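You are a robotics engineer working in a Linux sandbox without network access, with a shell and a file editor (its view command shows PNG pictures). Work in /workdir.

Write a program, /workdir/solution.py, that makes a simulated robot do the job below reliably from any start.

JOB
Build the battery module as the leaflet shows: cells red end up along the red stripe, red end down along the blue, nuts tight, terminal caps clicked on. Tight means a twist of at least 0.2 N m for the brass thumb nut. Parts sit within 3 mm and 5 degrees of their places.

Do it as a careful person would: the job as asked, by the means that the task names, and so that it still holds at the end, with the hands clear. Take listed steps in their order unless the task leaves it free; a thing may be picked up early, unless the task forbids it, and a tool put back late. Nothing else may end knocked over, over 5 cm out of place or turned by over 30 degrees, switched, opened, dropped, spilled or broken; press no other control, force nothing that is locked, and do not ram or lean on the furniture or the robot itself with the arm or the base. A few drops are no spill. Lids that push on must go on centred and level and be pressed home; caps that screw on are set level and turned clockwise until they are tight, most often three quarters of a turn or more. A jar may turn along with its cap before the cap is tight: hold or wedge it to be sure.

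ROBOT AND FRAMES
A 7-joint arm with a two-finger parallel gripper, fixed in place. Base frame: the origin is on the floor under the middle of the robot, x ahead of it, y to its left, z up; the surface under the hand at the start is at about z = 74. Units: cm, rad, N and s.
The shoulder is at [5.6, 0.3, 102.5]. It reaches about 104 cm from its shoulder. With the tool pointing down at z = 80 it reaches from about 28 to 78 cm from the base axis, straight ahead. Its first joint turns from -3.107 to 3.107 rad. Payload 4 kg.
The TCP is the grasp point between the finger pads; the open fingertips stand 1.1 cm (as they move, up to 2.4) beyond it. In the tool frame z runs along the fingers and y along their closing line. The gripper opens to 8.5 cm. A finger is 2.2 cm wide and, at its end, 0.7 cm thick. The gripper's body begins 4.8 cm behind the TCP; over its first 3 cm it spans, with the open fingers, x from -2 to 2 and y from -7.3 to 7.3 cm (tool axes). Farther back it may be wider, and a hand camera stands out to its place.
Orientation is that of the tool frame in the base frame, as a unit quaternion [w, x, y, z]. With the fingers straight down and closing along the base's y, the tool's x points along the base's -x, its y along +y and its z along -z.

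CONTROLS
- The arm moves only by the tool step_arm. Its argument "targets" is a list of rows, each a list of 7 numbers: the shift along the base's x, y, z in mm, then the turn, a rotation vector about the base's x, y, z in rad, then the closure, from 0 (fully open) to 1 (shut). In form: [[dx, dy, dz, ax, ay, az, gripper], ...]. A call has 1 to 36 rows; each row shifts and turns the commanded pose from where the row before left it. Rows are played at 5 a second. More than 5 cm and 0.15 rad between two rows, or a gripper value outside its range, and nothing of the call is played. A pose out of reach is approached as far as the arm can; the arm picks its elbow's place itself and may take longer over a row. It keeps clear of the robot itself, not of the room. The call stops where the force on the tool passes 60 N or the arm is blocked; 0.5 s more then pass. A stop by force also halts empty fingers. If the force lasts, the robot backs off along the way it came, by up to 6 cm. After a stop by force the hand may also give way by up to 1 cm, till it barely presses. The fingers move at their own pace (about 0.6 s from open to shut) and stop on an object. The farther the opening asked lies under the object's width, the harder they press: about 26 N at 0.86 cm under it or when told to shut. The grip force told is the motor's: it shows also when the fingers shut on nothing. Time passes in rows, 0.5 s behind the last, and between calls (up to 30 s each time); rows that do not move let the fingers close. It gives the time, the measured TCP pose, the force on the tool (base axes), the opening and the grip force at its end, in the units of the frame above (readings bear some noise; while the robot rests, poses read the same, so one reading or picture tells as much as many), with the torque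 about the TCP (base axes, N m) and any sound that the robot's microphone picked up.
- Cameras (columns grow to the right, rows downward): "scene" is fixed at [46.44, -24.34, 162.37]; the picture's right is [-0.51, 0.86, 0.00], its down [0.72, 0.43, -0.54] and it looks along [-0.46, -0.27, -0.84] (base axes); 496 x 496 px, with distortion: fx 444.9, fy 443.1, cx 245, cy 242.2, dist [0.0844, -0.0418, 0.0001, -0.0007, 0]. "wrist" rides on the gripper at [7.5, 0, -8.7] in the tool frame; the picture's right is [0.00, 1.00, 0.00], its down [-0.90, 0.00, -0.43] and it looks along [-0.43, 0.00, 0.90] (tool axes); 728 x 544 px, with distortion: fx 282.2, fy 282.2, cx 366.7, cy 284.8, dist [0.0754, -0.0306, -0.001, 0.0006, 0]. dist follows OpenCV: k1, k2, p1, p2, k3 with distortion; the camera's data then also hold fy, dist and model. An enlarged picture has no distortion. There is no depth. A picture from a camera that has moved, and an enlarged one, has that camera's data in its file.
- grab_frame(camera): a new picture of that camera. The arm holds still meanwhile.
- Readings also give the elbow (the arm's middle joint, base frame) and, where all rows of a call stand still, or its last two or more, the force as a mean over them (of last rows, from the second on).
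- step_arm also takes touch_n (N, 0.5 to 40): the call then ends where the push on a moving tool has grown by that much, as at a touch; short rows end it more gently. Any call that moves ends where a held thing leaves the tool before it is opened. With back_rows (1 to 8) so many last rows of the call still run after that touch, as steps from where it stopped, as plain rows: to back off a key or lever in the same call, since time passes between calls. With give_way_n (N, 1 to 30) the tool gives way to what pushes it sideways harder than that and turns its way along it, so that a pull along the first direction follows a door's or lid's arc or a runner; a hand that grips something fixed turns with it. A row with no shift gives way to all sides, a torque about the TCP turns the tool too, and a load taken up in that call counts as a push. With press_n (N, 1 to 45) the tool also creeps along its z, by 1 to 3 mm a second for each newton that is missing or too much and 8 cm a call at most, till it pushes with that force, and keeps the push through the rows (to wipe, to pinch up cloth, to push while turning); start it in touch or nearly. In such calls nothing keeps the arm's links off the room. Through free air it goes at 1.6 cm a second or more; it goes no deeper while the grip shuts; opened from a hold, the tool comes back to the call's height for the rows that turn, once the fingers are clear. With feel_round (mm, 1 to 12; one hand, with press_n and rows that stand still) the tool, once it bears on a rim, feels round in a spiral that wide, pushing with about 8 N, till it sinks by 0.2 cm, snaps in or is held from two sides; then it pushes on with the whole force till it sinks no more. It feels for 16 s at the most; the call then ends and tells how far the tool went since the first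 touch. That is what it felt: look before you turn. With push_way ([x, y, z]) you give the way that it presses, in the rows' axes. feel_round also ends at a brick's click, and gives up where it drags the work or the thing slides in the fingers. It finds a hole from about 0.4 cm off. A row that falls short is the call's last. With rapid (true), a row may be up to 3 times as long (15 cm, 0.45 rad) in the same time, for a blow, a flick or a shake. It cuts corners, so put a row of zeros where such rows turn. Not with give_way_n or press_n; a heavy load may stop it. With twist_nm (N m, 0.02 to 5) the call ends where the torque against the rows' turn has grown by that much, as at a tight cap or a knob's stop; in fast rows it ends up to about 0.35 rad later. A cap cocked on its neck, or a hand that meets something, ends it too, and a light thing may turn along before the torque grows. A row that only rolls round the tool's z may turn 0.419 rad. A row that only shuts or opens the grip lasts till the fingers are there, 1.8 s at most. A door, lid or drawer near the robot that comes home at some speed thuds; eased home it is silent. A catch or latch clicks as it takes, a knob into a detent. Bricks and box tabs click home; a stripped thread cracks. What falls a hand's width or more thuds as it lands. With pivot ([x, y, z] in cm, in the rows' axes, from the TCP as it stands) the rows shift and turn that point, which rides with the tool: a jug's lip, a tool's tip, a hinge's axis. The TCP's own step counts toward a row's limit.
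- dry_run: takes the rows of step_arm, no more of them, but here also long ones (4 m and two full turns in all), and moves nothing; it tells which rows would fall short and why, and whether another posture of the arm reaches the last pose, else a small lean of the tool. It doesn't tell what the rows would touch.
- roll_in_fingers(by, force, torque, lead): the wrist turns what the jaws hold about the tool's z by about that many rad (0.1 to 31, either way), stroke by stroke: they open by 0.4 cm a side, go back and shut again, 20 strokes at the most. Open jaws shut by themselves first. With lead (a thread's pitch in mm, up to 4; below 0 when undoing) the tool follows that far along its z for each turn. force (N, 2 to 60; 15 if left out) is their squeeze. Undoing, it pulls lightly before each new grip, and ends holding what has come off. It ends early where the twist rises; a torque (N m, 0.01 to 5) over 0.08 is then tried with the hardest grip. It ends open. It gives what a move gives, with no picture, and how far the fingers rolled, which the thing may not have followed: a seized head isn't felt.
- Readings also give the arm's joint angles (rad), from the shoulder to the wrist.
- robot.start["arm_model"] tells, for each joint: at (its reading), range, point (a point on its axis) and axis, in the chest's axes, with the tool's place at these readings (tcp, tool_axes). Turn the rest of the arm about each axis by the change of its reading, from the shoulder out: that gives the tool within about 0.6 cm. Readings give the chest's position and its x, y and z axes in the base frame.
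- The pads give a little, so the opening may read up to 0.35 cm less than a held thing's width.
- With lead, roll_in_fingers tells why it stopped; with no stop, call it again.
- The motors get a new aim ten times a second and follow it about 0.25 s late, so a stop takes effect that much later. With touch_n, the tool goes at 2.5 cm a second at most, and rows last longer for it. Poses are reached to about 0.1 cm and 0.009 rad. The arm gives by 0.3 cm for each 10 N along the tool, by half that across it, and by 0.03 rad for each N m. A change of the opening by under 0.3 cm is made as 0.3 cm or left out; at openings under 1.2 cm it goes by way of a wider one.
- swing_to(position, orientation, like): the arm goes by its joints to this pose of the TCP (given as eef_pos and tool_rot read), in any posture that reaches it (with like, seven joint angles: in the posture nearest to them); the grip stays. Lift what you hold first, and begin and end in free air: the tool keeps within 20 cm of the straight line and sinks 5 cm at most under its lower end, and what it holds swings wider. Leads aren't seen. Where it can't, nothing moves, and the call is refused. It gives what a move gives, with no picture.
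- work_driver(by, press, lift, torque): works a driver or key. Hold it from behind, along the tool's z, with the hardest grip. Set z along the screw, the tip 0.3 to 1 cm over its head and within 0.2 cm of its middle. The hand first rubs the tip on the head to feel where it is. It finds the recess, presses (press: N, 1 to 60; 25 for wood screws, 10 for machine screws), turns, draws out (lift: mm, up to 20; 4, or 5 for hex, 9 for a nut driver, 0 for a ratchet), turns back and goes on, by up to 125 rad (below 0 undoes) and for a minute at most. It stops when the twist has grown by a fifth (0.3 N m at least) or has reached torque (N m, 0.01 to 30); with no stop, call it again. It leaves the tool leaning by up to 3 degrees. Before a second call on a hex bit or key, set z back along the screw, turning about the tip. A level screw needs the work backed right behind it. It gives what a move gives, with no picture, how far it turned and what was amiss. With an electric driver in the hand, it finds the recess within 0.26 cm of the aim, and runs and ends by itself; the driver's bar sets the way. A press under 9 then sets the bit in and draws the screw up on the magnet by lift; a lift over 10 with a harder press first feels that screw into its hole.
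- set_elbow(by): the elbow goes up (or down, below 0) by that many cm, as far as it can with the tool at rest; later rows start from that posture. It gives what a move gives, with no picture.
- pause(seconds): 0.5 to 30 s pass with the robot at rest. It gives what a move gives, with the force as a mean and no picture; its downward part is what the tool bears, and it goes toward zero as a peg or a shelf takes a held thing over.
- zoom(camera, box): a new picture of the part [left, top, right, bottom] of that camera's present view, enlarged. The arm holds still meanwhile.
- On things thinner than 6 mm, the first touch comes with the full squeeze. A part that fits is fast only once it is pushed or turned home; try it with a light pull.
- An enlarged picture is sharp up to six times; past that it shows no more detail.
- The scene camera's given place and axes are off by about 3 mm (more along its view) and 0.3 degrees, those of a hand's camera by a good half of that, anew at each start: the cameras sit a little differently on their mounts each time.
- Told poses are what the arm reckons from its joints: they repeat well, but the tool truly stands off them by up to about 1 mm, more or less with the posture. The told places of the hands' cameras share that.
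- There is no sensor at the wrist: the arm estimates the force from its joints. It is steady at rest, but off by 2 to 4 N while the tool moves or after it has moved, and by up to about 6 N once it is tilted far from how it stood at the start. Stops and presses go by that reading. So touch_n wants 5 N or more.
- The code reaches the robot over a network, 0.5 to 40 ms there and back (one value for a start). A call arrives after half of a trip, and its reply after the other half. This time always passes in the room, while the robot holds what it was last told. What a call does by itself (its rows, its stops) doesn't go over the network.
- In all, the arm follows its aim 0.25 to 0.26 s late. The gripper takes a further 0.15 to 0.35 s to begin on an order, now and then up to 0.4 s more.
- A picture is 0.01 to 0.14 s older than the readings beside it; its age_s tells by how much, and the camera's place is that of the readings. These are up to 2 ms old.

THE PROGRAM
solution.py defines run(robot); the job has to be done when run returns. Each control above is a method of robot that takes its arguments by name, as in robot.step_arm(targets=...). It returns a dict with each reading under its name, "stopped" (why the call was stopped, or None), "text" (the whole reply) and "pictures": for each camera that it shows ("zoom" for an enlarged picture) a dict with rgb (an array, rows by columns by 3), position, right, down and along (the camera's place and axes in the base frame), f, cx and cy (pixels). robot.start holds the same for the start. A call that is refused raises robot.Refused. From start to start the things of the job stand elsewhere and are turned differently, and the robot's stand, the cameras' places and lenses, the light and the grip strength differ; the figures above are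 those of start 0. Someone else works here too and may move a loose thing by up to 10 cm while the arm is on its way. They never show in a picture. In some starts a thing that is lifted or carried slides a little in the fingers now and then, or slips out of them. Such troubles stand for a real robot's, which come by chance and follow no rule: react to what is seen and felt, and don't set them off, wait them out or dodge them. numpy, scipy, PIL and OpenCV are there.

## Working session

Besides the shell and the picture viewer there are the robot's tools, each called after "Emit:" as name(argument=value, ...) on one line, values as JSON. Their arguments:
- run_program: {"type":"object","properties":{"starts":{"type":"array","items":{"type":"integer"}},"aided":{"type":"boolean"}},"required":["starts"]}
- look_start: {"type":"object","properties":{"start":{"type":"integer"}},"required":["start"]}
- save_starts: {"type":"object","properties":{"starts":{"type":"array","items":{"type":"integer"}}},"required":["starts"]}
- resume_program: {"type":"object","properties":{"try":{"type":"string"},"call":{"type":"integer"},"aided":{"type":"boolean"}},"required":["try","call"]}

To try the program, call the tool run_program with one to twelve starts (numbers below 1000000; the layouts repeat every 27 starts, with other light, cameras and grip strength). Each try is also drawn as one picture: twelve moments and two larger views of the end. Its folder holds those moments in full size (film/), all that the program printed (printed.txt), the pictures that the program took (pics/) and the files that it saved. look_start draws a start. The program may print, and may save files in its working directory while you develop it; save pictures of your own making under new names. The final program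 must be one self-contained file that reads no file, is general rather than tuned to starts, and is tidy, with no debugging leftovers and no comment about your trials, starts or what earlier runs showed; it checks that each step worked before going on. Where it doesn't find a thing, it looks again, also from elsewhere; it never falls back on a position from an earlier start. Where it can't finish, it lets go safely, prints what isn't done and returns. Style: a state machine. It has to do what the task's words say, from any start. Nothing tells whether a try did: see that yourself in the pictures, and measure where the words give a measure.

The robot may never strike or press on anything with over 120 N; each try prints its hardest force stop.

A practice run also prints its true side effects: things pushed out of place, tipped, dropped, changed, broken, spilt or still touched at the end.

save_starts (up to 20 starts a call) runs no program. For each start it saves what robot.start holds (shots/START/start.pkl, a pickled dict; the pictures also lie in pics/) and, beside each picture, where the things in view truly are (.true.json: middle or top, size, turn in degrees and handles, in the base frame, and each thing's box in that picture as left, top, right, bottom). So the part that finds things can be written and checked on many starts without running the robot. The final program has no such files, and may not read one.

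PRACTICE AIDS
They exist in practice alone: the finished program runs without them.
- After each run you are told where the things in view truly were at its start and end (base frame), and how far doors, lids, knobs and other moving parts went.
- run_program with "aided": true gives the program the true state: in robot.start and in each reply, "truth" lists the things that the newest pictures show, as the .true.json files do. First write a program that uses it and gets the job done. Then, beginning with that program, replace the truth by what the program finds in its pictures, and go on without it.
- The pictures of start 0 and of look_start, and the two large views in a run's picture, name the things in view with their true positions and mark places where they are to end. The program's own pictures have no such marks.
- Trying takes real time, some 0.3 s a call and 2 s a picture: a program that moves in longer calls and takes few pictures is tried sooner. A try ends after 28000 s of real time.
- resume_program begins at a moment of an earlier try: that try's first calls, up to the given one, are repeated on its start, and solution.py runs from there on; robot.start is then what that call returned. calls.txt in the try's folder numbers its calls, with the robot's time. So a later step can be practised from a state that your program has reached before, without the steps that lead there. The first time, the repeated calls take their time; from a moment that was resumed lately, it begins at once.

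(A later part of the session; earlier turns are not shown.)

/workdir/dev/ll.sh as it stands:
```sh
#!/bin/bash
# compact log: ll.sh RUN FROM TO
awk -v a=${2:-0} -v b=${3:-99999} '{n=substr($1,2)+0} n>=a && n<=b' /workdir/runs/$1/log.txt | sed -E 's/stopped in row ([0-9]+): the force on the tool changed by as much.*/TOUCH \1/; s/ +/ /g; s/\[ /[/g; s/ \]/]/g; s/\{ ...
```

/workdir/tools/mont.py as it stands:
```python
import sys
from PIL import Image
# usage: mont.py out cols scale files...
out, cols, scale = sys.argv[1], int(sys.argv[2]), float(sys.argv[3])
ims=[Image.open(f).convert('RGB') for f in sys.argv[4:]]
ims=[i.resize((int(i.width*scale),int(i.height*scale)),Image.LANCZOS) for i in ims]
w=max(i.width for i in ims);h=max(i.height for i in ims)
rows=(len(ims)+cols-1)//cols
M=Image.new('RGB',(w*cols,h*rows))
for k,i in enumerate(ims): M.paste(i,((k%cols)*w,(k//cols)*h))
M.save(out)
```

Emit:
run_program(starts=[443,444,445,446,447,448,449,450,451,452,453,454])

```text
start 443: the program ran to its end; ended at 1119 s after 450 calls; force stops 0; side effects: none; picture: runs/039_start443/film.png
truly, at the start (base frame, cm): module base middle [44.2, -53.0, 79.0], turned -141.0 degrees; cooling plate middle [39.4, -25.1, 75.3], turned 118.0 degrees; upper cell frame middle [27.5, -72.6, 76.8], turned -132.0 degrees; clamp plate middle [34.6, -79.0, 75.6], turned -132.0 degrees; round battery cell middle [68.2, -29.8, 77.6], turned -168.0 degrees; round battery cell middle [64.7, -30.6, 77.6], turned -168.0 degrees; round battery cell middle [61.2, -31.3, 77.6], turned -168.0 degrees; round battery cell middle [26.7, -49.4, 77.2], turned -124.0 degrees; round battery cell middle [69.2, -34.5, 77.6], turned -168.0 degrees; round battery cell middle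 [65.7, -35.3, 77.6], turned -168.0 degrees; round battery cell middle [62.2, -36.0, 77.6], turned -168.0 degrees; round battery cell middle [58.6, -36.8, 77.6], turned -168.0 degrees; nickel bus bar middle [9.3, -65.9, 75.3], turned 58.0 degrees; copper bus bar middle [53.8, -59.7, 75.3], turned 69.0 degrees; red terminal cap middle [16.9, -58.0, 74.8], turned 106.0 degrees; black terminal cap middle [16.0, -53.6, 74.8], turned 22.0 degrees
truly, at the end (base frame, cm): module base middle [44.1, -52.9, 79.0], turned -141.0 degrees; upper cell frame middle [44.1, -52.9, 82.6], turned -140.0 degrees; clamp plate middle [44.1, -52.8, 82.7], turned -140.0 degrees; round battery cell middle [44.0, -50.6, 78.7], turned 40.0 degrees; round battery cell middle [42.0, -52.3, 78.7], turned 129.0 degrees; round battery cell middle [46.3, -53.5, 78.7], turned -171.0 degrees; round battery cell middle [42.2, -56.7, 78.7], turned 89.0 degrees; round battery cell middle [44.3, -55.1, 78.7], turned 70.0 degrees; round battery cell middle [40.0, -54.0, 78.7], turned 144.0 degrees; round battery cell middle [46.0, -49.0, 78.7], turned -155.0 degrees; round battery cell middle [48.3, -51.8, 78.7], turned -155.0 degrees; nickel bus bar middle [43.0, -51.5, 83.3], turned -140.0 degrees; copper bus bar middle [45.3, -54.2, 83.3], turned -140.0 degrees; red terminal cap middle [41.0, -53.2, 84.3], turned -169.0 degrees; black terminal cap middle [47.3, -52.6, 84.3], turned 31.0 degrees; brass thumb nut middle [38.2, -57.7, 83.8], turned 72.0 degrees
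[341] Setback in screw: the nut does not go onto its post
[451] The module is built.

start 444: the program ran to its end; ended at 1064 s after 405 calls; force stops 0; side effects: none; picture: runs/039_start444/film.png
truly, at the start (base frame, cm): module base middle [68.4, 1.9, 79.0], turned 109.0 degrees; cooling plate middle [37.7, 16.6, 75.3], turned -90.0 degrees; upper cell frame middle [44.2, -7.1, 75.6], turned 104.0 degrees; clamp plate middle [71.7, -21.1, 75.6], turned -91.0 degrees; round battery cell middle [63.5, 34.4, 77.6], turned -116.0 degrees; round battery cell middle [61.9, 31.2, 77.6], turned -116.0 degrees; round battery cell middle [60.3, 27.9, 77.6], turned -116.0 degrees; round battery cell middle [46.4, 18.4, 77.2], turned -169.0 degrees; round battery cell middle [67.8, 32.3, 77.6], turned -116.0 degrees; round battery cell middle [66.2, 29.1, 77.6], turned -116.0 degrees; round battery cell middle [64.6, 25.8, 77.6], turned -116.0 degrees; round battery cell middle [63.0, 22.6, 77.6], turned -116.0 degrees; nickel bus bar middle [44.8, -20.9, 75.3], turned 9.0 degrees; copper bus bar middle [57.2, -31.0, 75.3], turned 176.0 degrees; red terminal cap middle [55.6, -11.5, 74.8], turned -112.0 degrees; black terminal cap middle [56.2, -2.1, 74.8], turned 132.0 degrees
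truly, at the end (base frame, cm): module base middle [68.5, 1.9, 79.0], turned 109.0 degrees; upper cell frame middle [68.5, 1.9, 82.6], turned 109.0 degrees; clamp plate middle [68.5, 1.9, 82.7], turned 109.0 degrees; round battery cell middle [66.3, 2.6, 78.7], turned 138.0 degrees; round battery cell middle [68.0, -2.4, 78.7], turned 157.0 degrees; round battery cell middle [67.2, 0.1, 78.7], turned 139.0 degrees; round battery cell middle [71.4, -1.2, 78.7], turned -161.0 degrees; round battery cell middle [65.5, 5.0, 78.7], turned 108.0 degrees; copper bus bar middle [66.8, 1.3, 83.3], turned 109.0 degrees; red terminal cap middle [69.4, 4.9, 84.4], turned -47.0 degrees; black terminal cap middle [67.6, -1.2, 84.3], turned -164.0 degrees; brass thumb nut middle [70.9, -5.3, 83.8], turned -18.0 degrees; brass thumb nut middle [66.0, 9.1, 83.8], turned 119.0 degrees; battery module leaflet middle [90.5, 0.9, 87.3], turned -85.0 degrees; plate rest middle [66.7, -21.0, 74.6], turned -91.0 degrees; graded cell holder middle [63.2, 28.5, 75.2], turned -116.0 degrees
[406] The module is built.

start 445: the program ran to its end; ended at 1220 s after 475 calls; force stops 0; side effects: none; picture: runs/039_start445/film.png
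truly, at the start (base frame, cm): module base middle [56.2, -52.7, 79.0], turned -111.0 degrees; cooling plate middle [77.6, -39.9, 75.3], turned 11.0 degrees; upper cell frame middle [37.8, -65.6, 76.8], turned -170.0 degrees; clamp plate middle [39.5, -74.9, 75.6], turned -170.0 degrees; round battery cell middle [58.4, -26.3, 77.6], turned -140.0 degrees; round battery cell middle [55.7, -28.6, 77.6], turned -140.0 degrees; round battery cell middle [52.9, -31.0, 77.6], turned -140.0 degrees; round battery cell middle [42.6, -38.1, 77.2], turned -123.0 degrees; round battery cell middle [61.5, -30.0, 77.6], turned -140.0 degrees; round battery cell middle [58.8, -32.3, 77.6], turned -140.0 degrees; round battery cell middle [56.0, -34.6, 77.6], turned -140.0 degrees; round battery cell middle [53.3, -37.0, 77.6], turned -140.0 degrees; nickel bus bar middle [22.9, -48.8, 75.3], turned 102.0 degrees; copper bus bar middle [27.1, -61.1, 75.3], turned -127.0 degrees; red terminal cap middle [41.7, -47.3, 74.8], turned 75.0 degrees; black terminal cap middle [37.8, -50.3, 74.8], turned -137.0 degrees
truly, at the end (base frame, cm): module base middle [48.3, -48.9, 79.0], turned -162.0 degrees; cooling plate middle [48.4, -48.9, 78.9], turned 18.0 degrees; upper cell frame middle [48.4, -48.9, 82.6], turned -162.0 degrees; clamp plate middle [48.4, -48.8, 82.7], turned -162.0 degrees; round battery cell middle [44.1, -48.4, 78.7], turned -162.0 degrees; round battery cell middle [46.6, -47.6, 78.7], turned -103.0 degrees; round battery cell middle [50.1, -50.2, 78.7], turned -132.0 degrees; round battery cell middle [52.6, -49.4, 78.7], turned -169.0 degrees; round battery cell middle [47.6, -51.0, 78.7], turned -132.0 degrees; round battery cell middle [49.0, -46.8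, 78.7], turned -162.0 degrees; round battery cell middle [51.5, -46.0, 78.7], turned -132.0 degrees; round battery cell middle [45.2, -51.8, 78.7], turned -162.0 degrees; nickel bus bar middle [47.8, -47.2, 83.3], turned -162.0 degrees; copper bus bar middle [48.9, -50.6, 83.3], turned -162.0 degrees; red terminal cap middle [45.4, -48.0, 84.4], turned 78.0 degrees; black terminal cap middle [51.4, -49.8, 84.3], turned -135.0 degrees
[143] Setback in set_down: stopped in row 17: the held thing left the tool; the commanded pose is now the measured one
[429] Setback in take: the part is not between the fingers
[476] The module is built.

start 446: the program ran to its end; ended at 1043 s after 407 calls; force stops 0; side effects: none; picture: runs/039_start446/film.png
truly, at the start (base frame, cm): module base middle [63.8, -3.5, 79.0], turned 78.0 degrees; cooling plate middle [69.0, 26.7, 75.3], turned -80.0 degrees; upper cell frame middle [64.4, -34.8, 76.8], turned -81.0 degrees; clamp plate middle [73.8, -33.3, 75.6], turned -81.0 degrees; round battery cell middle [57.1, 25.3, 77.6], turned -91.0 degrees; round battery cell middle [57.0, 21.7, 77.6], turned -91.0 degrees; round battery cell middle [56.9, 18.1, 77.6], turned -91.0 degrees; round battery cell middle [47.7, 7.7, 77.2], turned 72.0 degrees; round battery cell middle [61.9, 25.2, 77.6], turned -91.0 degrees; round battery cell middle [61.8, 21.6, 77.6], turned -91.0 degrees; round battery cell middle [61.7, 18.0, 77.6], turned -91.0 degrees; round battery cell middle [61.7, 14.4, 77.6], turned -91.0 degrees; nickel bus bar middle [42.0, -9.7, 75.3], turned -41.0 degrees; copper bus bar middle [54.0, -36.0, 75.3], turned -86.0 degrees; red terminal cap middle [57.0, -25.9, 74.8], turned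 16.0 degrees; black terminal cap middle [53.8, -11.7, 74.8], turned 50.0 degrees
truly, at the end (base frame, cm): module base middle [63.8, -3.5, 79.0], turned 78.0 degrees; upper cell frame middle [63.9, -3.6, 82.6], turned -102.0 degrees; clamp plate middle [63.9, -3.6, 82.7], turned 78.0 degrees; round battery cell middle [64.8, -7.8, 78.7], turned -102.0 degrees; round battery cell middle [61.8, -4.5, 78.7], turned -73.0 degrees; round battery cell middle [62.9, 0.6, 78.7], turned -21.0 degrees; round battery cell middle [62.4, -1.9, 78.7], turned -102.0 degrees; round battery cell middle [61.3, -7.0, 78.7], turned -102.0 degrees; copper bus bar middle [62.1, -3.2, 83.3], turned 78.0 degrees; red terminal cap middle [66.2, -1.4, 84.4], turned 92.0 degrees; black terminal cap middle [61.6, -5.8, 84.3], turned 92.0 degrees; brass thumb nut middle [65.4, 3.9, 83.8], turned 53.0 degrees; brass thumb nut middle [62.3, -11.0, 83.8], turned 94.0 degrees; battery module leaflet middle [85.2, 0.1, 87.3], turned -91.0 degrees; graded cell holder middle [59.3, 19.8, 75.2], turned -92.0 degrees; plate rest middle [68.9, -34.1, 74.6], turned -81.0 degrees
[408] The module is built.

start 447: the program ran to its end; ended at 1110 s after 433 calls; force stops 0; side effects: none; picture: runs/039_start447/film.png
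truly, at the start (base frame, cm): module base middle [48.7, -46.5, 79.0], turned 141.0 degrees; cooling plate middle [61.7, -41.1, 75.3], turned 90.0 degrees; upper cell frame middle [19.2, -74.8, 76.5], turned -145.0 degrees; clamp plate middle [34.0, -74.8, 75.6], turned -132.0 degrees; round battery cell middle [57.8, -24.4, 77.6], turned -166.0 degrees; round battery cell middle [54.3, -25.3, 77.6], turned -166.0 degrees; round battery cell middle [50.9, -26.2, 77.6], turned -166.0 degrees; round battery cell middle [30.0, -53.0, 77.2], turned 42.0 degrees; round battery cell middle [59.0, -29.1, 77.6], turned -166.0 degrees; round battery cell middle [55.5, -30.0, 77.6], turned -166.0 degrees; round battery cell middle [52.0, -30.9, 77.6], turned -166.0 degrees; round battery cell middle [48.6, -31.8, 77.6], turned -166.0 degrees; nickel bus bar middle [16.8, -64.5, 75.3], turned -115.0 degrees; copper bus bar middle [7.6, -46.8, 75.3], turned 35.0 degrees; red terminal cap middle [24.7, -56.2, 74.8], turned -139.0 degrees; black terminal cap middle [21.5, -53.5, 74.8], turned 116.0 degrees
truly, at the end (base frame, cm): module base middle [47.5, -44.7, 79.0], turned 141.0 degrees; cooling plate middle [47.5, -44.7, 78.9], turned 141.0 degrees; upper cell frame middle [47.5, -44.7, 82.6], turned 141.0 degrees; clamp plate middle [47.5, -44.7, 82.7], turned -38.0 degrees; round battery cell middle [47.4, -46.9, 78.7], turned 171.0 degrees; round battery cell middle [49.5, -48.5, 78.7], turned -51.0 degrees; round battery cell middle [45.4, -45.3, 78.7], turned 172.0 degrees; round battery cell middle [43.3, -43.6, 78.7], turned 141.0 degrees; nickel bus bar middle [48.7, -43.3, 83.3], turned 142.0 degrees; copper bus bar middle [46.4, -46.1, 83.3], turned 141.0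 degrees; red terminal cap middle [46.7, -41.7, 84.4], turned -114.0 degrees; black terminal cap middle [48.5, -47.7, 84.3], turned 106.0 degrees; brass thumb nut middle [41.6, -39.9, 83.8], turned -19.0 degrees; brass thumb nut middle [53.5, -49.4, 83.8], turned 118.0 degrees; graded cell holder middle [53.2, -28.1, 75.2], turned -166.0 degrees; battery module leaflet middle [63.3, -72.2, 87.3], turned -136.0 degrees
[255] Setback in take: the part is not between the fingers
[434] The module is built.

start 448: the program ran to its end; ended at 1068 s after 412 calls; force stops 0; side effects: none; picture: runs/039_start448/film.png
truly, at the start (base frame, cm): module base middle [49.8, -49.5, 79.0], turned 55.0 degrees; cooling plate middle [30.7, -25.0, 75.3], turned -146.0 degrees; upper cell frame middle [26.1, -61.2, 76.8], turned -132.0 degrees; clamp plate middle [33.1, -67.6, 75.6], turned -132.0 degrees; round battery cell middle [55.4, -21.2, 77.6], turned -136.0 degrees; round battery cell middle [52.8, -23.7, 77.6], turned -136.0 degrees; round battery cell middle [50.2, -26.2, 77.6], turned -136.0 degrees; round battery cell middle [36.7, -31.1, 77.2], turned 65.0 degrees; round battery cell middle [58.7, -24.6, 77.6], turned -136.0 degrees; round battery cell middle [56.1, -27.1, 77.6], turned -136.0 degrees; round battery cell middle [53.5, -29.6, 77.6], turned -136.0 degrees; round battery cell middle [50.9, -32.1, 77.6], turned -136.0 degrees; nickel bus bar middle [21.6, -42.6, 75.3], turned 107.0 degrees; copper bus bar middle [8.6, -45.8, 75.3], turned -178.0 degrees; red terminal cap middle [26.3, -51.5, 74.8], turned 60.0 degrees; black terminal cap middle [45.7, -39.4, 74.8], turned -115.0 degrees
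truly, at the end (base frame, cm): module base middle [48.8, -48.4, 79.0], turned 56.0 degrees; cooling plate middle [48.8, -48.4, 78.9], turned 55.0 degrees; upper cell frame middle [48.8, -48.4, 82.6], turned -124.0 degrees; clamp plate middle [48.8, -48.4, 82.7], turned -124.0 degrees; round battery cell middle [48.1, -52.6, 78.7], turned 176.0 degrees; round battery cell middle [49.6, -50.5, 78.7], turned -139.0 degrees; round battery cell middle [48.1, -46.3, 78.7], turned -154.0 degrees; round battery cell middle [45.1, -50.6, 78.7], turned -41.0 degrees; round battery cell middle [46.6, -48.5, 78.7], turned -154.0 degrees; round battery cell middle [49.5, -44.2, 78.7], turned -139.0 degrees; copper bus bar middle [47.3, -47.4, 83.3], turned 56.0 degrees; red terminal cap middle [51.8, -47.3, 84.4], turned 99.0 degrees; black terminal cap middle [45.8, -49.6, 84.3], turned -107.0 degrees; brass thumb nut middle [53.1, -42.1, 83.8], turned -140.0 degrees; brass thumb nut middle [44.5, -54.7, 83.8], turned 94.0 degrees; battery module leaflet middle [57.7, -73.9, 87.3], turned -129.0 degrees
[413] The module is built.

start 449: the program ran to its end; ended at 1155 s after 432 calls; force stops 0; side effects: none; picture: runs/039_start449/film.png
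truly, at the start (base frame, cm): module base middle [66.1, -7.7, 79.0], turned 78.0 degrees; cooling plate middle [42.1, -4.1, 75.3], turned 25.0 degrees; upper cell frame middle [61.6, -34.7, 76.8], turned -69.0 degrees; clamp plate middle [70.5, -31.3, 75.6], turned -69.0 degrees; round battery cell middle [64.6, 20.3, 77.6], turned -56.0 degrees; round battery cell middle [66.6, 17.3, 77.6], turned -56.0 degrees; round battery cell middle [68.6, 14.4, 77.6], turned -56.0 degrees; round battery cell middle [55.5, 7.8, 77.2], turned -34.0 degrees; round battery cell middle [68.5, 23.0, 77.6], turned -56.0 degrees; round battery cell middle [70.6, 20.0, 77.6], turned -56.0 degrees; round battery cell middle [72.6, 17.0, 77.6], turned -56.0 degrees; round battery cell middle [74.6, 14.1, 77.6], turned -56.0 degrees; nickel bus bar middle [37.1, -15.1, 75.3], turned 75.0 degrees; copper bus bar middle [42.6, -36.9, 75.3], turned -63.0 degrees; red terminal cap middle [54.0, -16.5, 74.8], turned -54.0 degrees; black terminal cap middle [54.0, -11.7, 74.8], turned -127.0 degrees
truly, at the end (base frame, cm): module base middle [66.1, -7.7, 79.0], turned 77.0 degrees; upper cell frame middle [66.2, -7.7, 82.6], turned -103.0 degrees; clamp plate middle [66.2, -7.7, 82.7], turned 78.0 degrees; round battery cell middle [67.1, -11.9, 78.7], turned -88.0 degrees; round battery cell middle [64.1, -8.6, 78.7], turned -73.0 degrees; round battery cell middle [65.2, -3.5, 78.7], turned 92.0 degrees; round battery cell middle [63.6, -11.2, 78.7], turned -72.0 degrees; round battery cell middle [64.7, -6.1, 78.7], turned 51.0 degrees; copper bus bar middle [64.4, -7.4, 83.3], turned 78.0 degrees; red terminal cap middle [68.5, -5.6, 84.4], turned 142.0 degrees; black terminal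 cap middle [63.9, -9.9, 84.3], turned -53.0 degrees; brass thumb nut middle [64.5, -15.1, 83.8], turned 52.0 degrees; brass thumb nut middle [67.8, -0.3, 83.8], turned 43.0 degrees; battery module leaflet middle [87.8, -17.2, 87.3], turned -89.0 degrees; plate rest middle [65.9, -33.1, 74.6], turned -69.0 degrees; graded cell holder middle [69.6, 17.2, 75.2], turned -56.0 degrees
[77] Setback in take: stopped in row 4: the held thing left the tool; the commanded pose is now the measured one
[337] Setback in bring: stopped in row 6: the held thing left the tool; the commanded pose is now the measured one
[433] The module is built.

start 450: the program ran to its end; ended at 1167 s after 450 calls; force stops 0; side effects: none; picture: runs/039_start450/film.png
truly, at the start (base frame, cm): module base middle [64.7, 3.4, 79.0], turned 79.0 degrees; cooling plate middle [40.8, 29.4, 75.3], turned 128.0 degrees; upper cell frame middle [59.9, -28.2, 76.8], turned 50.0 degrees; clamp plate middle [72.4, -26.6, 75.6], turned -108.0 degrees; round battery cell middle [65.8, 32.0, 77.6], turned -81.0 degrees; round battery cell middle [66.4, 28.4, 77.6], turned -81.0 degrees; round battery cell middle [67.0, 24.9, 77.6], turned -81.0 degrees; round battery cell middle [47.3, 9.7, 77.2], turned -101.0 degrees; round battery cell middle [70.5, 32.8, 77.6], turned -81.0 degrees; round battery cell middle [71.1, 29.2, 77.6], turned -81.0 degrees; round battery cell middle [71.7, 25.7, 77.6], turned -81.0 degrees; round battery cell middle [72.3, 22.1, 77.6], turned -81.0 degrees; nickel bus bar middle [40.4, -3.5, 75.3], turned -23.0 degrees; copper bus bar middle [43.8, -23.5, 75.3], turned -56.0 degrees; red terminal cap middle [49.9, 0.1, 74.8], turned 102.0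 degrees; black terminal cap middle [40.6, -15.2, 74.8], turned 93.0 degrees
truly, at the end (base frame, cm): module base middle [64.8, 3.4, 79.0], turned 78.0 degrees; upper cell frame middle [64.8, 3.4, 82.6], turned 79.0 degrees; clamp plate middle [64.8, 3.4, 82.7], turned -102.0 degrees; round battery cell middle [65.7, -0.7, 78.7], turned -101.0 degrees; round battery cell middle [62.2, 0.0, 78.7], turned -71.0 degrees; round battery cell middle [63.8, 7.6, 78.7], turned 55.0 degrees; copper bus bar middle [63.0, 3.7, 83.3], turned 79.0 degrees; red terminal cap middle [67.1, 5.6, 84.4], turned -179.0 degrees; black terminal cap middle [62.5, 1.2, 84.3], turned 93.0 degrees; brass thumb nut middle [66.3, 10.9, 83.8], turned 55.0 degrees; brass thumb nut middle [63.2, -4.0, 83.8], turned 39.0 degrees; battery module leaflet middle [90.2, 11.8, 87.3], turned -94.0 degrees; graded cell holder middle [69.0, 27.1, 75.2], turned -81.0 degrees; plate rest middle [67.6, -25.1, 74.6], turned -108.0 degrees
[62] Setback in take: stopped in row 4: the held thing left the tool; the commanded pose is now the measured one
[147] Setback in bring: stopped in row 11: the held thing left the tool; the commanded pose is now the measured one
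[330] Setback in take: stopped in row 3: the held thing left the tool; the commanded pose is now the measured one
[451] The module is built.

start 451: the program ran to its end; ended at 1297 s after 522 calls; force stops 0; side effects: none; picture: runs/039_start451/film.png
truly, at the start (base frame, cm): module base middle [66.0, -6.1, 79.0], turned -2.0 degrees; cooling plate middle [45.5, 9.0, 75.3], turned 121.0 degrees; upper cell frame middle [43.7, -12.9, 75.6], turned -88.0 degrees; clamp plate middle [71.7, -30.3, 75.6], turned -91.0 degrees; round battery cell middle [65.6, 19.2, 77.6], turned -64.0 degrees; round battery cell middle [67.2, 16.0, 77.6], turned -64.0 degrees; round battery cell middle [68.8, 12.7, 77.6], turned -64.0 degrees; round battery cell middle [55.0, 6.6, 77.2], turned 150.0 degrees; round battery cell middle [69.9, 21.3, 77.6], turned -64.0 degrees; round battery cell middle [71.5, 18.1, 77.6], turned -64.0 degrees; round battery cell middle [73.1, 14.8, 77.6], turned -64.0 degrees; round battery cell middle [74.7, 11.6, 77.6], turned -64.0 degrees; nickel bus bar middle [49.8, -26.6, 75.3], turned 154.0 degrees; copper bus bar middle [51.8, -43.8, 75.3], turned 140.0 degrees; red terminal cap middle [51.4, -20.4, 74.8], turned -119.0 degrees; black terminal cap middle [46.3, -32.7, 74.8], turned -10.0 degrees
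truly, at the end (base frame, cm): module base middle [66.0, -6.1, 79.0], turned -2.0 degrees; upper cell frame middle [66.0, -6.1, 82.6], turned 178.0 degrees; clamp plate middle [66.0, -6.1, 82.7], turned -2.0 degrees; round battery cell middle [62.2, -4.1, 78.7], turned -32.0 degrees; round battery cell middle [70.0, -4.4, 78.7], turned -131.0 degrees; round battery cell middle [64.8, -4.2, 78.7], turned -33.0 degrees; round battery cell middle [67.4, -4.3, 78.7], turned -18.0 degrees; copper bus bar middle [66.1, -4.3, 83.3], turned -2.0 degrees; red terminal cap middle [68.5, -8.0, 84.4], turned -75.0 degrees; black terminal cap middle [63.5, -4.2, 84.3], turned -2.0 degrees; brass thumb nut middle [73.6, -6.4, 83.8], turned -115.0 degrees; brass thumb nut middle [58.4, -5.7, 83.8], turned 82.0 degrees; graded cell holder middle [70.1, 15.4, 75.2], turned -64.0 degrees; battery module leaflet middle [90.7, -16.4, 87.3], turned -84.0 degrees; plate rest middle [66.7, -30.2, 74.6], turned -91.0 degrees
[150] Setback in bring: stopped in row 1: the held thing left the tool; the commanded pose is now the measured one
[185] Setback in bring: the part has shifted in the fingers
[330] Setback in take: stopped in row 3: the held thing left the tool; the commanded pose is now the measured one
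[364] Setback in bring: stopped in row 5: the held thing left the tool; the commanded pose is now the measured one
[497] Setback in take: stopped in row 3: the held thing left the tool; the commanded pose is now the measured one
[523] The module is built.

start 452: the program ran to its end; ended at 1157 s after 455 calls; force stops 0; side effects: none; picture: runs/039_start452/film.png
truly, at the start (base frame, cm): module base middle [66.9, -3.2, 79.0], turned -99.0 degrees; cooling plate middle [46.2, 11.7, 75.3], turned -88.0 degrees; upper cell frame middle [60.3, -35.5, 76.8], turned -99.0 degrees; clamp plate middle [70.9, -33.8, 75.6], turned -87.0 degrees; round battery cell middle [62.0, 26.1, 77.6], turned -86.0 degrees; round battery cell middle [62.3, 22.5, 77.6], turned -86.0 degrees; round battery cell middle [62.6, 18.9, 77.6], turned -86.0 degrees; round battery cell middle [46.4, 3.5, 77.2], turned -20.0 degrees; round battery cell middle [66.8, 26.4, 77.6], turned -86.0 degrees; round battery cell middle [67.1, 22.9, 77.6], turned -86.0 degrees; round battery cell middle [67.3, 19.3, 77.6], turned -86.0 degrees; round battery cell middle [67.6, 15.7, 77.6], turned -86.0 degrees; nickel bus bar middle [48.3, -30.8, 75.3], turned -59.0 degrees; copper bus bar middle [39.1, -18.9, 75.3], turned 106.0 degrees; red terminal cap middle [57.2, -11.2, 74.8], turned -51.0 degrees; black terminal cap middle [51.1, -10.4, 74.8], turned -89.0 degrees
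truly, at the end (base frame, cm): module base middle [66.9, -3.3, 79.0], turned -99.0 degrees; upper cell frame middle [67.0, -3.3, 82.6], turned -99.0 degrees; clamp plate middle [66.9, -3.2, 82.7], turned 81.0 degrees; round battery cell middle [64.6, -6.8, 78.7], turned -99.0 degrees; round battery cell middle [65.0, -4.3, 78.7], turned -39.0 degrees; round battery cell middle [68.9, -2.3, 78.7], turned -69.0 degrees; round battery cell middle [69.3, 0.3, 78.7], turned -34.0 degrees; round battery cell middle [68.5, -4.8, 78.7], turned -69.0 degrees; round battery cell middle [65.8, 0.9, 78.7], turned -84.0 degrees; round battery cell middle [68.1, -7.4, 78.7], turned -99.0 degrees; nickel bus bar middle [65.2, -3.0, 83.3], turned -99.0 degrees; copper bus bar middle [68.7, -3.5, 83.3], turned -99.0 degrees; red terminal cap middle [64.8, -5.5, 84.4], turned -1.0 degrees; black terminal cap middle [69.1, -0.9, 84.3], turned -96.0 degrees; brass thumb nut middle [65.8, -10.8, 83.8], turned -69.0 degrees; brass thumb nut middle [68.1, 4.2, 83.8], turned 16.0 degrees
[20] Setback in take: stopped in row 1: the arm was blocked (hand on something outside); the commanded pose is now the measured one
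[360] Setback in take: stopped in row 3: the held thing left the tool; the commanded pose is now the measured one
[456] The module is built.

start 453: the program ran to its end; ended at 1158 s after 461 calls; force stops 0; side effects: none; picture: runs/039_start453/film.png
truly, at the start (base frame, cm): module base middle [4.3, -67.1, 79.0], turned -86.0 degrees; cooling plate middle [18.8, -69.6, 75.3], turned -152.0 degrees; upper cell frame middle [-18.3, -57.3, 76.3], turned -52.0 degrees; clamp plate middle [-19.6, -71.2, 75.6], turned 176.0 degrees; round battery cell middle [41.0, -62.8, 77.6], turned 161.0 degrees; round battery cell middle [37.6, -61.6, 77.6], turned 161.0 degrees; round battery cell middle [34.2, -60.4, 77.6], turned 161.0 degrees; round battery cell middle [14.5, -57.4, 77.2], turned -21.0 degrees; round battery cell middle [39.4, -67.3, 77.6], turned 161.0 degrees; round battery cell middle [36.0, -66.1, 77.6], turned 161.0 degrees; round battery cell middle [32.6, -64.9, 77.6], turned 161.0 degrees; round battery cell middle [29.2, -63.7, 77.6], turned 161.0 degrees; nickel bus bar middle [14.1, -44.3, 75.3], turned 78.0 degrees; copper bus bar middle [6.0, -36.6, 75.3], turned -92.0 degrees; red terminal cap middle [-5.5, -42.6, 74.8], turned -60.0 degrees; black terminal cap middle [7.2, -51.5, 74.8], turned -171.0 degrees
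truly, at the end (base frame, cm): module base middle [0.4, -61.2, 79.0], turned -86.0 degrees; cooling plate middle [0.3, -61.2, 78.9], turned 94.0 degrees; upper cell frame middle [0.3, -61.2, 82.6], turned -86.0 degrees; clamp plate middle [0.3, -61.3, 82.7], turned -86.0 degrees; round battery cell middle [-1.4, -62.7, 78.7], turned 139.0 degrees; round battery cell middle [-1.6, -60.1, 78.7], turned 124.0 degrees; round battery cell middle [-1.2, -65.2, 78.7], turned 139.0 degrees; round battery cell middle [-1.8, -57.5, 78.7], turned 94.0 degrees; nickel bus bar middle [-1.5, -61.4, 83.3], turned -86.0 degrees; copper bus bar middle [2.1, -61.1, 83.3], turned -86.0 degrees; red terminal cap middle [-1.3, -64.0, 84.4], turned -10.0 degrees; black terminal cap middle [1.9, -58.5, 84.3], turned -122.0 degrees; brass thumb nut middle [-0.2, -53.7, 83.8], turned -170.0 degrees; brass thumb nut middle [0.9, -68.8, 83.8], turned 164.0 degrees; plate rest middle [-19.2, -66.3, 74.6], turned 176.0 degrees; battery module leaflet middle [16.4, -89.4, 87.3], turned -178.0 degrees
[40] Setback in take: the part is not between the fingers
[338] Setback in bring: stopped in row 1: the held thing left the tool; the commanded pose is now the measured one
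[462] The module is built.

start 454: the program ran to its end; ended at 1047 s after 402 calls; force stops 0; side effects: none; picture: runs/039_start454/film.png
truly, at the start (base frame, cm): module base middle [35.7, -2.4, 79.0], turned 90.0 degrees; cooling plate middle [72.3, 8.0, 75.3], turned 125.0 degrees; upper cell frame middle [65.4, -22.7, 76.8], turned -87.0 degrees; clamp plate middle [74.9, -22.1, 75.6], turned -87.0 degrees; round battery cell middle [59.0, 28.4, 77.6], turned -115.0 degrees; round battery cell middle [57.5, 25.1, 77.6], turned -115.0 degrees; round battery cell middle [56.0, 21.9, 77.6], turned -115.0 degrees; round battery cell middle [46.9, 17.9, 77.2], turned -99.0 degrees; round battery cell middle [63.3, 26.4, 77.6], turned -115.0 degrees; round battery cell middle [61.8, 23.1, 77.6], turned -115.0 degrees; round battery cell middle [60.3, 19.9, 77.6], turned -115.0 degrees; round battery cell middle [58.8, 16.6, 77.6], turned -115.0 degrees; nickel bus bar middle [64.6, -7.6, 75.3], turned -2.0 degrees; copper bus bar middle [53.1, -14.2, 75.3], turned 89.0 degrees; red terminal cap middle [67.3, -3.4, 74.8], turned -57.0 degrees; black terminal cap middle [47.7, -8.3, 74.8], turned -100.0 degrees
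truly, at the end (base frame, cm): module base middle [35.6, -2.4, 79.0], turned 90.0 degrees; upper cell frame middle [35.6, -2.4, 82.6], turned -90.0 degrees; clamp plate middle [35.7, -2.4, 82.7], turned -90.0 degrees; round battery cell middle [37.4, -6.3, 78.7], turned -165.0 degrees; copper bus bar middle [33.8, -2.4, 83.3], turned 90.0 degrees; red terminal cap middle [37.5, 0.2, 84.4], turned 30.0 degrees; black terminal cap middle [33.8, -5.0, 84.3], turned -117.0 degrees; brass thumb nut middle [35.6, -10.0, 83.8], turned 85.0 degrees; brass thumb nut middle [35.7, 5.2, 83.8], turned 18.0 degrees; graded cell holder middle [58.9, 22.5, 75.2], turned -115.0 degrees
[403] The module is built.
```

```bash
cd /workdir; W=230 dev/ll.sh 039_start452 10 36; echo; W=200 dev/ll.sh 039_start443 326 366
```

```text
[10 20s] fit 10 base sup 0.65 sh 1.00 d [0.011 0.074 -0.] r [0. -0. 0.005] at [67.047 -3.219 74.]
[12 20s] 13r [-0.011 0.107 -0.03] p [67.07, -3.19, 89.5] F [-1.0, -0.6, 0.0] w 8.52 j37 -0.5 1.1 
[13 24s] fit 13 base sup 0.66 sh 1.00 d [-0.092 -0.015 -0.] r [0. -0. -0.004] at [66.955 -3.234 74.]
[14 24s] fit 8 base sup 0.83 sh 1.00 d [0.048 -0.06 -0.369] r [-0.002 -0.003 -0.002] at [67.003 -3.294 73.631]
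[14 24s] fit 11 base sup 0.88 sh 1.00 d [-0.008 -0.084 -0.35] r [-0.002 -0.002 -0.002] at [66.947 -3.318 73.65]
[14 24s] fit 14 base sup 0.86 sh 1.00 d [-0.011 -0.114 -0.317] r [-0.003 -0.001 -0.003] at [66.945 -3.348 73.683]
[14 24s] fit 8 base sup 0.83 sh 1.00 d [0.006 0.004 -0.032] r [-0.002 -0.002 0.] at [66.985 -3.329 73.968]
[14 24s] fit 11 base sup 0.88 sh 1.00 d [-0.003 -0.009 -0.008] r [-0.002 -0.002 0.] at [66.976 -3.342 73.992]
[14 24s] fit 14 base sup 0.86 sh 1.00 d [-0.003 0.006 0.022] r [-0.003 -0.002 -0.] at [66.977 -3.326 74.022]
[14 24s] STATE choose cooling plate
[14 24s] STATE choose_grip cooling plate
[14 24s] STATE make_room cooling plate
[14 24s] STATE choose_grip cooling plate
[14 24s] STATE approach cooling plate
[15 24s] 21r [22.861 40.723 -4.7] p [89.97, 37.53, 84.82] F [-0.1, -1.0, 1.8] w 8.52 j37 0.3 -1.0 
[16 30s] update 16 1.4s cooler[95.2 37.9 75.3]Az[-0. 0. 1.]m1.71
[16 30s] STATE approach cooling plate
[16 30s] STATE take cooling plate
[16 30s] plan cooler to [42. -47. 74.] side [-0. -0. -1.] cost 11.36 w 1.6 open 3.0 z [0.82 0.05 -0.57] way [0. 0. 1.] c [3.92 0. 1.69]
[17 30s] 4r [-0.025 -0.006 -3.583] p [90.05, 37.86, 82.72] F [-1.1, -0.8, 11.4] w 3.0 j37 0.4 -1.1 
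[18 34s] 1r [-0.13 -0.342 -1.493] p [90.07, 37.96, 82.65] F [-3.6, -2.3, 21.1] w 3.04 j37 0.4 -1.1 
[19 34s] 1r [-0.15 -0.442 -1.423] p [90.26, 38.1, 82.76] F [-2.0, -4.3, 4.0] w 3.0 j37 0.4 -1.1 stopped in row 1: the arm was blocked (hand on something outside); the commanded pose is now the measured one 
[20 36s] 2r [0. 0. 4.5] p [90.25, 38.05, 87.01] F [1.4, 0.6, 0.1] w 2.95 j37 0.3 -1.0 
[20 36s] PRINT Setback in take: stopped in row 1: the arm was blocked (hand on something outside); the commanded pose is now the measured one
[20 36s] STATE recover cooling plate
[21 36s] 1r [0. 0. 0.493] p [90.15, 38.07, 87.5] F [1.0, 0.1, 0.8] w 2.95 j37 0.3 -1.0 
[22 37s] 1r [0.11 0.03 0.253] p [90.32, 38.11, 87.7] F [1.1, -0.1, 0.6] w 2.95 j37 0.3 -1.0 
[23 38s] 2r [0. 0. 0.] p [90.31, 38.13, 87.73] F [0.5, 0.0, -1.8] w 8.52 j37 0.3 -1.0 
[24 40s] update 24 3.0s cooler[95.2 37.9 75.3]A?z[-0. 0. 1.]m1.70
[24 40s] STATE choose cooling plate
[24 40s] STATE examine cooling plate
[25 40s] 8r [-4.594 -4.19 -3.143] p [85.67, 34.03, 84.63] F [-0.6, -1.1, -0.3] w 8.52 j37 -0.3 -0.1 
[26 45s] update 26 3.3s gone ['bar[39.5 -19.]'] new ['bar[90.9 42.3]'] missing {} cooler[95.2 37.9 75.3]A?z[-0. 0. 1.]m1.69
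[27 45s] pinpoint 27 3.9s cooler MIRAGE
[27 45s] STATE choose cooling plate
[28 45s] 12r [1.704 -6.477 -3.13] p [87.45, 27.42, 81.42] F [-0.2, 2.3, 1.1] w 8.52 j37 -1.0 0.9 
[29 56s] update 29 3.4s gone [] new [] missing {'cooler': 1}
[29 56s] STATE choose cooling plate
[30 56s] 24r [-5.107 11.993 0.028] p [82.25, 39.52, 81.49] F [-0.5, -0.1, 1.1] w 8.52 j37 0.7 -1.1 
[31 65s] update 31 3.6s gone [] new [] missing {'cooler': 1}
[31 65s] STATE choose cooling plate
[32 65s] 30r [-35.499 -56.003 26.517] p [46.77, -16.48, 108.03] F [-0.7, 0.9, 0.4] w 8.52 j37 0.3 0.0 
[33 75s] update 33 3.1s gone ['bar[91.3 41.6]'] new ['bar[39.3 -19.1]', 'cooler[59.8 20.6]'] missing {} cooler[59.8 20.6 81.6]A?z[-0.93 0.36 0.01]m1.69
[33 75s] STATE choose cooling plate
[33 75s] STATE examine cooling plate
[34 75s] 15r [7.127 38.137 -13.931] p [53.91, 21.67, 94.06] F [1.4, 1.2, -0.6] w 8.52 j37 0.1 -0.7 
[35 82s] update 35 3.2s gone ['cooler[59.8 20.6]'] new ['cooler[46.3 11.7]'] missing {} cooler[46.3 11.7 75.3]?z[0. 0. 1.]m2.07
[35 82s] STATE choose cooling plate
[35 82s] STATE examine cooling plate
[36 82s] 6r [-13.704 -8.316 -6.584] p [40.16, 13.27, 87.44] F [-0.6, -0.4, 0.8] w 8.52 j37 0.2 -0.9 

[326 685s] update 326 0.4s
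[326 685s] fit 326 module sup 0.79 sh 1.00 d [-0.005 -0.037 -0.05] r [0. 0.001 -0.001] at [44.14 -53.006 73.95]
[326 685s] fit 326 nut sup 0.85 sh 1.00 d [-0.043 -0.012 0.197] r [0.009 -0.009 -0.] at [38.17 -57.762 83.253]
[326 685s] STATE choose second nut
[326 685s] STATE choose_grip second nut
[326 685s] STATE approach second nut
[327 685s] 8r [0.974 20.592 -4.53] p [39.11, -36.98, 84.77] F [-0.8, -0.1, 0.9] w 8.53 j37 0.0 -1.0 
[328 688s] update 328 0.3s
[328 688s] STATE approach second nut
[328 688s] STATE take second nut
[328 688s] plan nut mounts cost 1.50 w 2.6 open 4.0 z [-0. 0. -1.] way [0. 0. 1.] c [0. 0. 0.9]
[329 688s] 4r [-0.009 -0.061 -3.646] p [39.05, -37.17, 81.14] F [-0.4, 0.4, 0.2] w 4.05 j37 -0.0 -1.0 
[330 690s] 10r [0.021 0.033 -4.5] T9 p [39.08, -37.18, 76.63] F [0.3, -0.5, 1.6] w 4.05 j37 -0.0 -1.0 
[331 693s] fit 331 nut sup 0.83 sh 1.00 d [0.016 0.063 0.] r [0. -0. -0.] at [39.108 -37.042 74.]
[332 693s] 1r [0.016 0.063 0.] p [39.11, -37.07, 76.62] F [0.6, -0.6, 1.1] w 4.05 j37 -0.0 -1.0 
[333 694s] 2r [0. 0. 0.] p [39.1, -37.1, 76.64] F [1.0, 0.8, 1.0] w 2.48 j37 0.0 -1.0 
[334 696s] 3r [0. 0. 3.5] p [39.13, -37.07, 80.16] F [0.4, 0.2, 0.1] w 2.48 j37 0.0 -1.0 
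[334 697s] STATE bring second nut
[335 697s] 26r [11.015 -11.136 7.695] p [50.11, -48.19, 87.86] F [-0.8, -0.7, -0.7] w 2.48 j37 -0.5 1.0 
[336 702s] fit 336 nut sup 0.90 sh 0.95 d [-0.002 0.042 -0.104] r [0. -0.001 -0.] at [50.076 -48.246 85.323]
[336 702s] fit 336 nut sup 0.91 sh 0.95 d [-0.068 0.042 -0.03] r [0.001 -0.024 0.] at [49.995 -48.28 85.25]
[336 702s] update 336 0.6s
[336 702s] STATE align second nut
[337 702s] 1r [-0.004 0.034 0.01] p [50.1, -48.21, 87.86] F [-0.8, -0.8, -1.0] w 2.48 j37 -0.5 1.0 
[338 704s] 2r [0.009 0.025 -0.774] T9 p [50.06, -48.15, 87.11] F [-1.0, -0.3, -1.5] w 2.48 j37 -0.5 1.0 
[339 705s] fit 339 nut sup 0.60 sh 0.95 d [-0.014 0.007 -0.077] r [0. 0.001 0.] at [50.012 -48.218 84.651]
[339 705s] fit 339 nut sup 0.61 sh 0.95 d [-0.052 0.006 -0.025] r [0.003 -0.005 0.] at [49.97 -48.233 84.599]
[339 705s] fit 339 module sup 0.85 sh 0.33 d [-0.089 -0.046 -0.064] r [0.001 0. 0.004] at [44.056 -53.015 73.936]
[340 705s] 1r [-0.098 -0.016 -0.139] p [50.07, -48.18, 86.95] F [0.1, 0.1, -2.5] w 2.48 j37 -0.5 1.0 
[340 706s] STATE screw second nut
[340 706s] left 1.45 in hand [-0.072 0.048 2.459] [-0. 0. -1.]
[341 706s] 12r [-0.025 0.002 -1.102] T6 p [50.08, -48.11, 86.33] F [0.3, 0.5, 0.0] w 2.48 j37 -0.5 1.0 TOUCH 12
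[341 709s] PRINT Setback in screw: the nut does not go onto its post
[341 709s] STATE recover second nut
[342 709s] 1r [0. 0. 1.633] p [50.11, -48.49, 88.87] F [-0.1, -0.3, 6.0] w 2.48 j37 -0.5 1.0 
[343 710s] 1r [-0.03 0.38 -0.907] p [49.95, -47.89, 87.06] F [0.1, -0.7, -0.2] w 2.48 j37 -0.5 1.1 
[344 710s] 1r [0.13 -0.22 0.903] p [50.12, -48.0, 87.9] F [-0.3, -0.4, 0.4] w 2.48 j37 -0.5 1.0 
[344 711s] STATE set_down second nut
[344 711s] plan nut to [38. -37. 74.] side [-0. -0. -1.] cost 0.06 w 2.6 open 4.0 z [-0. 0. -1.] way [0. 0. 1.] c [0. 0. 0.9]
[345 711s] 26r [-12.056 10.979 -6.941] p [38.05, -37.09, 80.97] F [-0.7, -0.6, -0.5] w 2.48 j37 -0.0 -0.8 
[346 717s] fit 346 nut sup 0.85 sh 0.95 d [0.002 -0.08 0.236] r [-0. 0. 0.] at [38.091 -37.026 78.275]
[346 717s] fit 346 nut sup 0.85 sh 0.95 d [0.046 -0.081 0.186] r [-0. 0.015 0.] at [38.087 -37.083 78.325]
[346 717s] update 346 0.6s
[347 717s] 7r [-0.083 0.014 -3.354] T9 p [38.0, -37.08, 77.63] F [1.0, -0.3, -0.1] w 2.48 j37 -0.0 -0.8 
[348 719s] 6r [0. 0. -1.1] T6 p [38.03, -37.08, 76.66] F [-0.2, 0.5, 2.1] w 2.48 j37 -0.0 -0.8 
[349 721s] 2r [0. 0. 0.] p [38.03, -37.09, 76.54] F [0.6, 0.4, 0.6] w 3.6 j37 -0.0 -0.8 
[350 722s] 3r [0. 0. 8.265] p [37.99, -37.05, 84.85] F [0.7, 0.7, 0.2] w 3.6 j37 -0.0 -0.8 
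[351 724s] 2r [0. 0. 0.] p [37.98, -37.07, 84.8] F [0.8, 1.1, 0.3] w 8.53 j37 -0.0 -0.8 
[352 725s] update 352 0.4s
[352 725s] STATE choose second nut
[352 725s] STATE choose_grip second nut
[352 725s] STATE approach second nut
[352 725s] STATE take second nut
[352 725s] plan nut mounts cost 1.50 w 2.6 open 4.0 z [0. 0. -1.] way [0. 0. 1.] c [0. 0. 0.9]
[353 725s] 4r [0.038 -0.093 -3.681] p [38.04, -37.12, 81.14] F [-1.4, -0.3, 0.6] w 4.05 j37 -0.0 -0.8 
[354 728s] 10r [-0.013 -0.016 -4.5] T9 p [38.03, -37.18, 76.58] F [0.6, 0.5, 0.4] w 4.05 j37 -0.0 -0.8 
[355 730s] fit 355 nut sup 0.87 sh 1.00 d [0.028 0.091 0.] r [0. 0. -0.] at [38.043 -37.061 74.]
[356 730s] 1r [0.028 0.091 0.] p [38.08, -37.06, 76.69] F [1.1, 0.4, 0.8] w 4.05 j37 -0.0 -0.8 
[357 731s] 2r [0. 0. 0.] p [38.08, -37.07, 76.68] F [1.3, 0.5, 0.9] w 2.48 j37 -0.0 -0.8 
[358 733s] 3r [0. 0. 3.5] p [38.04, -37.02, 80.12] F [-1.1, -0.3, -0.4] w 2.48 j37 -0.0 -0.8 
[358 734s] STATE bring second nut
[359 734s] 26r [12.04 -11.175 7.737] p [50.07, -48.25, 87.87] F [-0.4, 0.1, 0.9] w 2.48 j37 -0.5 1.3 
[360 740s] fit 360 nut sup 0.92 sh 0.94 d [0.001 0.056 -0.09] r [0. -0.001 0.] at [50.098 -48.305 85.28]
[360 740s] fit 360 nut sup 0.91 sh 0.94 d [-0.035 0.055 -0.052] r [0.002 -0.02 0.] at [50.055 -48.337 85.242]
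[360 740s] update 360 0.3s
[360 740s] STATE align second nut
[361 740s] 1r [-0.026 0.06 -0.005] p [50.04, -48.07, 87.77] F [-0.4, -0.4, 0.8] w 2.48 j37 -0.5 1.3 
[362 741s] 1r [0.007 -0.051 0.05] p [50.05, -48.18, 87.87] F [-0.4, -0.2, -0.1] w 2.48 j37 -0.5 1.3 
[363 742s] 2r [0.002 0.004 -0.73] T9 p [50.03, -48.16, 87.1] F [-0.5, -0.2, 0.0] w 2.48 j37 -0.5 1.3 
[364 743s] fit 364 nut sup 0.63 sh 0.91 d [0.026 0.03 -0.107] r [0. -0.001 0.] at [50.096 -48.223 84.617]
[364 743s] fit 364 nut sup 0.66 sh 0.92 d [0.057 0.032 -0.145] r [0.004 0.001 0.] at [50.121 -48.201 84.655]
[364 743s] fit 364 module sup 0.79 sh 0.29 d [-0.099 0.096 0.024] r [0.001 0.001 0.015] at [44.047 -52.873 74.024]
[365 743s] 1r [-0.199 0.182 -0.087] p [49.88, -48.07, 87.13] F [-0.5, -0.8, -0.7] w 2.48 j37 -0.5 1.3 
[366 744s] 1r [-0.012 0.04 -0.039] p [49.86, -48.04, 87.03] F [-0.4, -0.6, -0.6] w 2.48 j37 -0.5 1.3 
```

```bash
cd /workdir && W=330 dev/ll.sh 039_start452 0 9; W=200 dev/ll.sh 039_start443 366 374; ls runs/039_start452 | head -20 | tr '\n' ' '; python tools/mont.py out/m.png 2 1 runs/039_start452/v000[0-9].jpg runs/039_start452/v0016.jpg 2>&1 | tail -1
```

```text
[1 0s] STATE survey cooling plate
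[2 0s] 2r [0. 0. 0.] p [45.22, 8.23, 107.87] F [0.3, 0.1, 0.0] w 8.52 j37 -1.2 2.6 
[3 1s] swing_to p [49.42, -7.3, 108.0] F [-0.5, 2.1, 0.2] w 8.52 j37 -0.2 -0.0 
[4 9s] 1r [-0.019 0.063 0.] p [49.34, -7.13, 107.97] F [0.3, 0.6, 0.5] w 8.52 j37 -0.2 0.0 
[5 10s] update 5 3.0s gone [] new ['leaflet[88.9 -12.8]', 'base[67.1 -3.4]', 'frame[60.7 -35.8]', 'clamp[71.1 -33.8]', 'tray[65. 20.6]', 'cell[67.7 15.4]', 'cell[67. 26.]', 'cell[62.8 18.6]', 'cell[46.8 3.2]', 'cell[67.5 19.]', 'cell[62.5 22.2]', 'cell[67.2 22.5]', 'cell[62.2 25.7]', 'bar[48.7 -30.8]', 'bar[39.5 -19.]', 'cooler[
[5 10s] STATE choose cooling plate
[5 10s] STATE calibrate cooling plate
[6 10s] 17r [17.754 3.829 -18.485] p [67.08, -3.33, 89.49] F [0.2, -1.1, -1.4] w 8.52 j37 0.1 -1.3 
[7 17s] fit 7 base sup 0.68 sh 1.00 d [-0.089 0.061 -0.] r [0. -0. -0.001] at [67.036 -3.294 74.]
[9 17s] 13r [-0.066 0.049 0.005] p [67.08, -3.36, 89.56] F [-0.1, -0.2, -1.3] w 8.52 j37 -0.2 -0.1 
[366 744s] 1r [-0.012 0.04 -0.039] p [49.86, -48.04, 87.03] F [-0.4, -0.6, -0.6] w 2.48 j37 -0.5 1.3 
[367 744s] fit 367 nut sup 0.61 sh 0.94 d [-0.012 -0.032 -0.026] r [0. 0.001 0.] at [49.898 -48.085 84.574]
[367 744s] fit 367 nut sup 0.64 sh 0.94 d [-0.043 -0.032 0.014] r [0.003 -0.005 0.] at [49.868 -48.104 84.533]
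[367 744s] fit 367 module sup 0.79 sh 0.29 d [-0.125 0.092 0.026] r [0. 0.001 0.015] at [44.021 -52.877 74.026]
[368 744s] 1r [0.005 0.008 -0.016] p [49.85, -48.04, 87.03] F [-0.2, -0.7, -0.9] w 2.48 j37 -0.5 1.3 
[368 745s] STATE screw second nut
[368 745s] left 1.45 in hand [0.002 0.054 2.457] [0.001 0.001 -1.]
[369 745s] 12r [0.005 0.017 -1.102] T6 p [49.94, -48.0, 86.34] F [-0.5, 0.8, 1.0] w 2.48 j37 -0.6 1.3 TOUCH 12
[370 748s] roll_in_fingers {'by': 27.0, 'force': 15, 'lead': 1.0} p [49.88, -47.97, 86.13] F [0.4, 1.1, 1.2] w 3.8 j37 0.7 -2.7 {'fingers rolled': 17.104, 'strokes': 6} 
[371 813s] roll_in_fingers {'by': 9.896, 'force': 15, 'lead': 1.0} p [49.9, -48.05, 85.97] F [-0.4, 0.1, 0.8] w 3.8 j37 0.2 -0.3 {'fingers rolled': 9.896, 'strokes': 5} 
[371 868s] STATE release second nut
[371 868s] left 0.39 in hand [0.002 0.054 2.457] [0.001 0.001 -1.]
[372 868s] 2r [0. 0. 0.] p [49.91, -48.05, 85.98] F [-0.4, 0.1, 0.9] w 3.8 j37 0.2 -0.3 
[372 869s] STATE verify second nut
[373 869s] 2r [0. 0. 3.313] p [49.86, -47.99, 89.29] F [-1.3, -0.2, 2.1] w 3.8 j37 0.2 -0.3 
[374 870s] 2r [0. 0. 0.] p [49.87, -47.99, 89.32] F [-1.0, -0.4, 2.2] w 3.8 j37 0.2 -0.3 
calls.txt film film.png log.txt pics printed.txt snap0014.pkl snap0024.pkl snap0027.pkl snap0029.pkl snap0031.pkl snap0033.pkl snap0035.pkl snap0038.pkl snap0060.pkl snap0081.pkl snap0099.pkl snap0117.pkl snap0133.pkl snap0151.pkl 
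```

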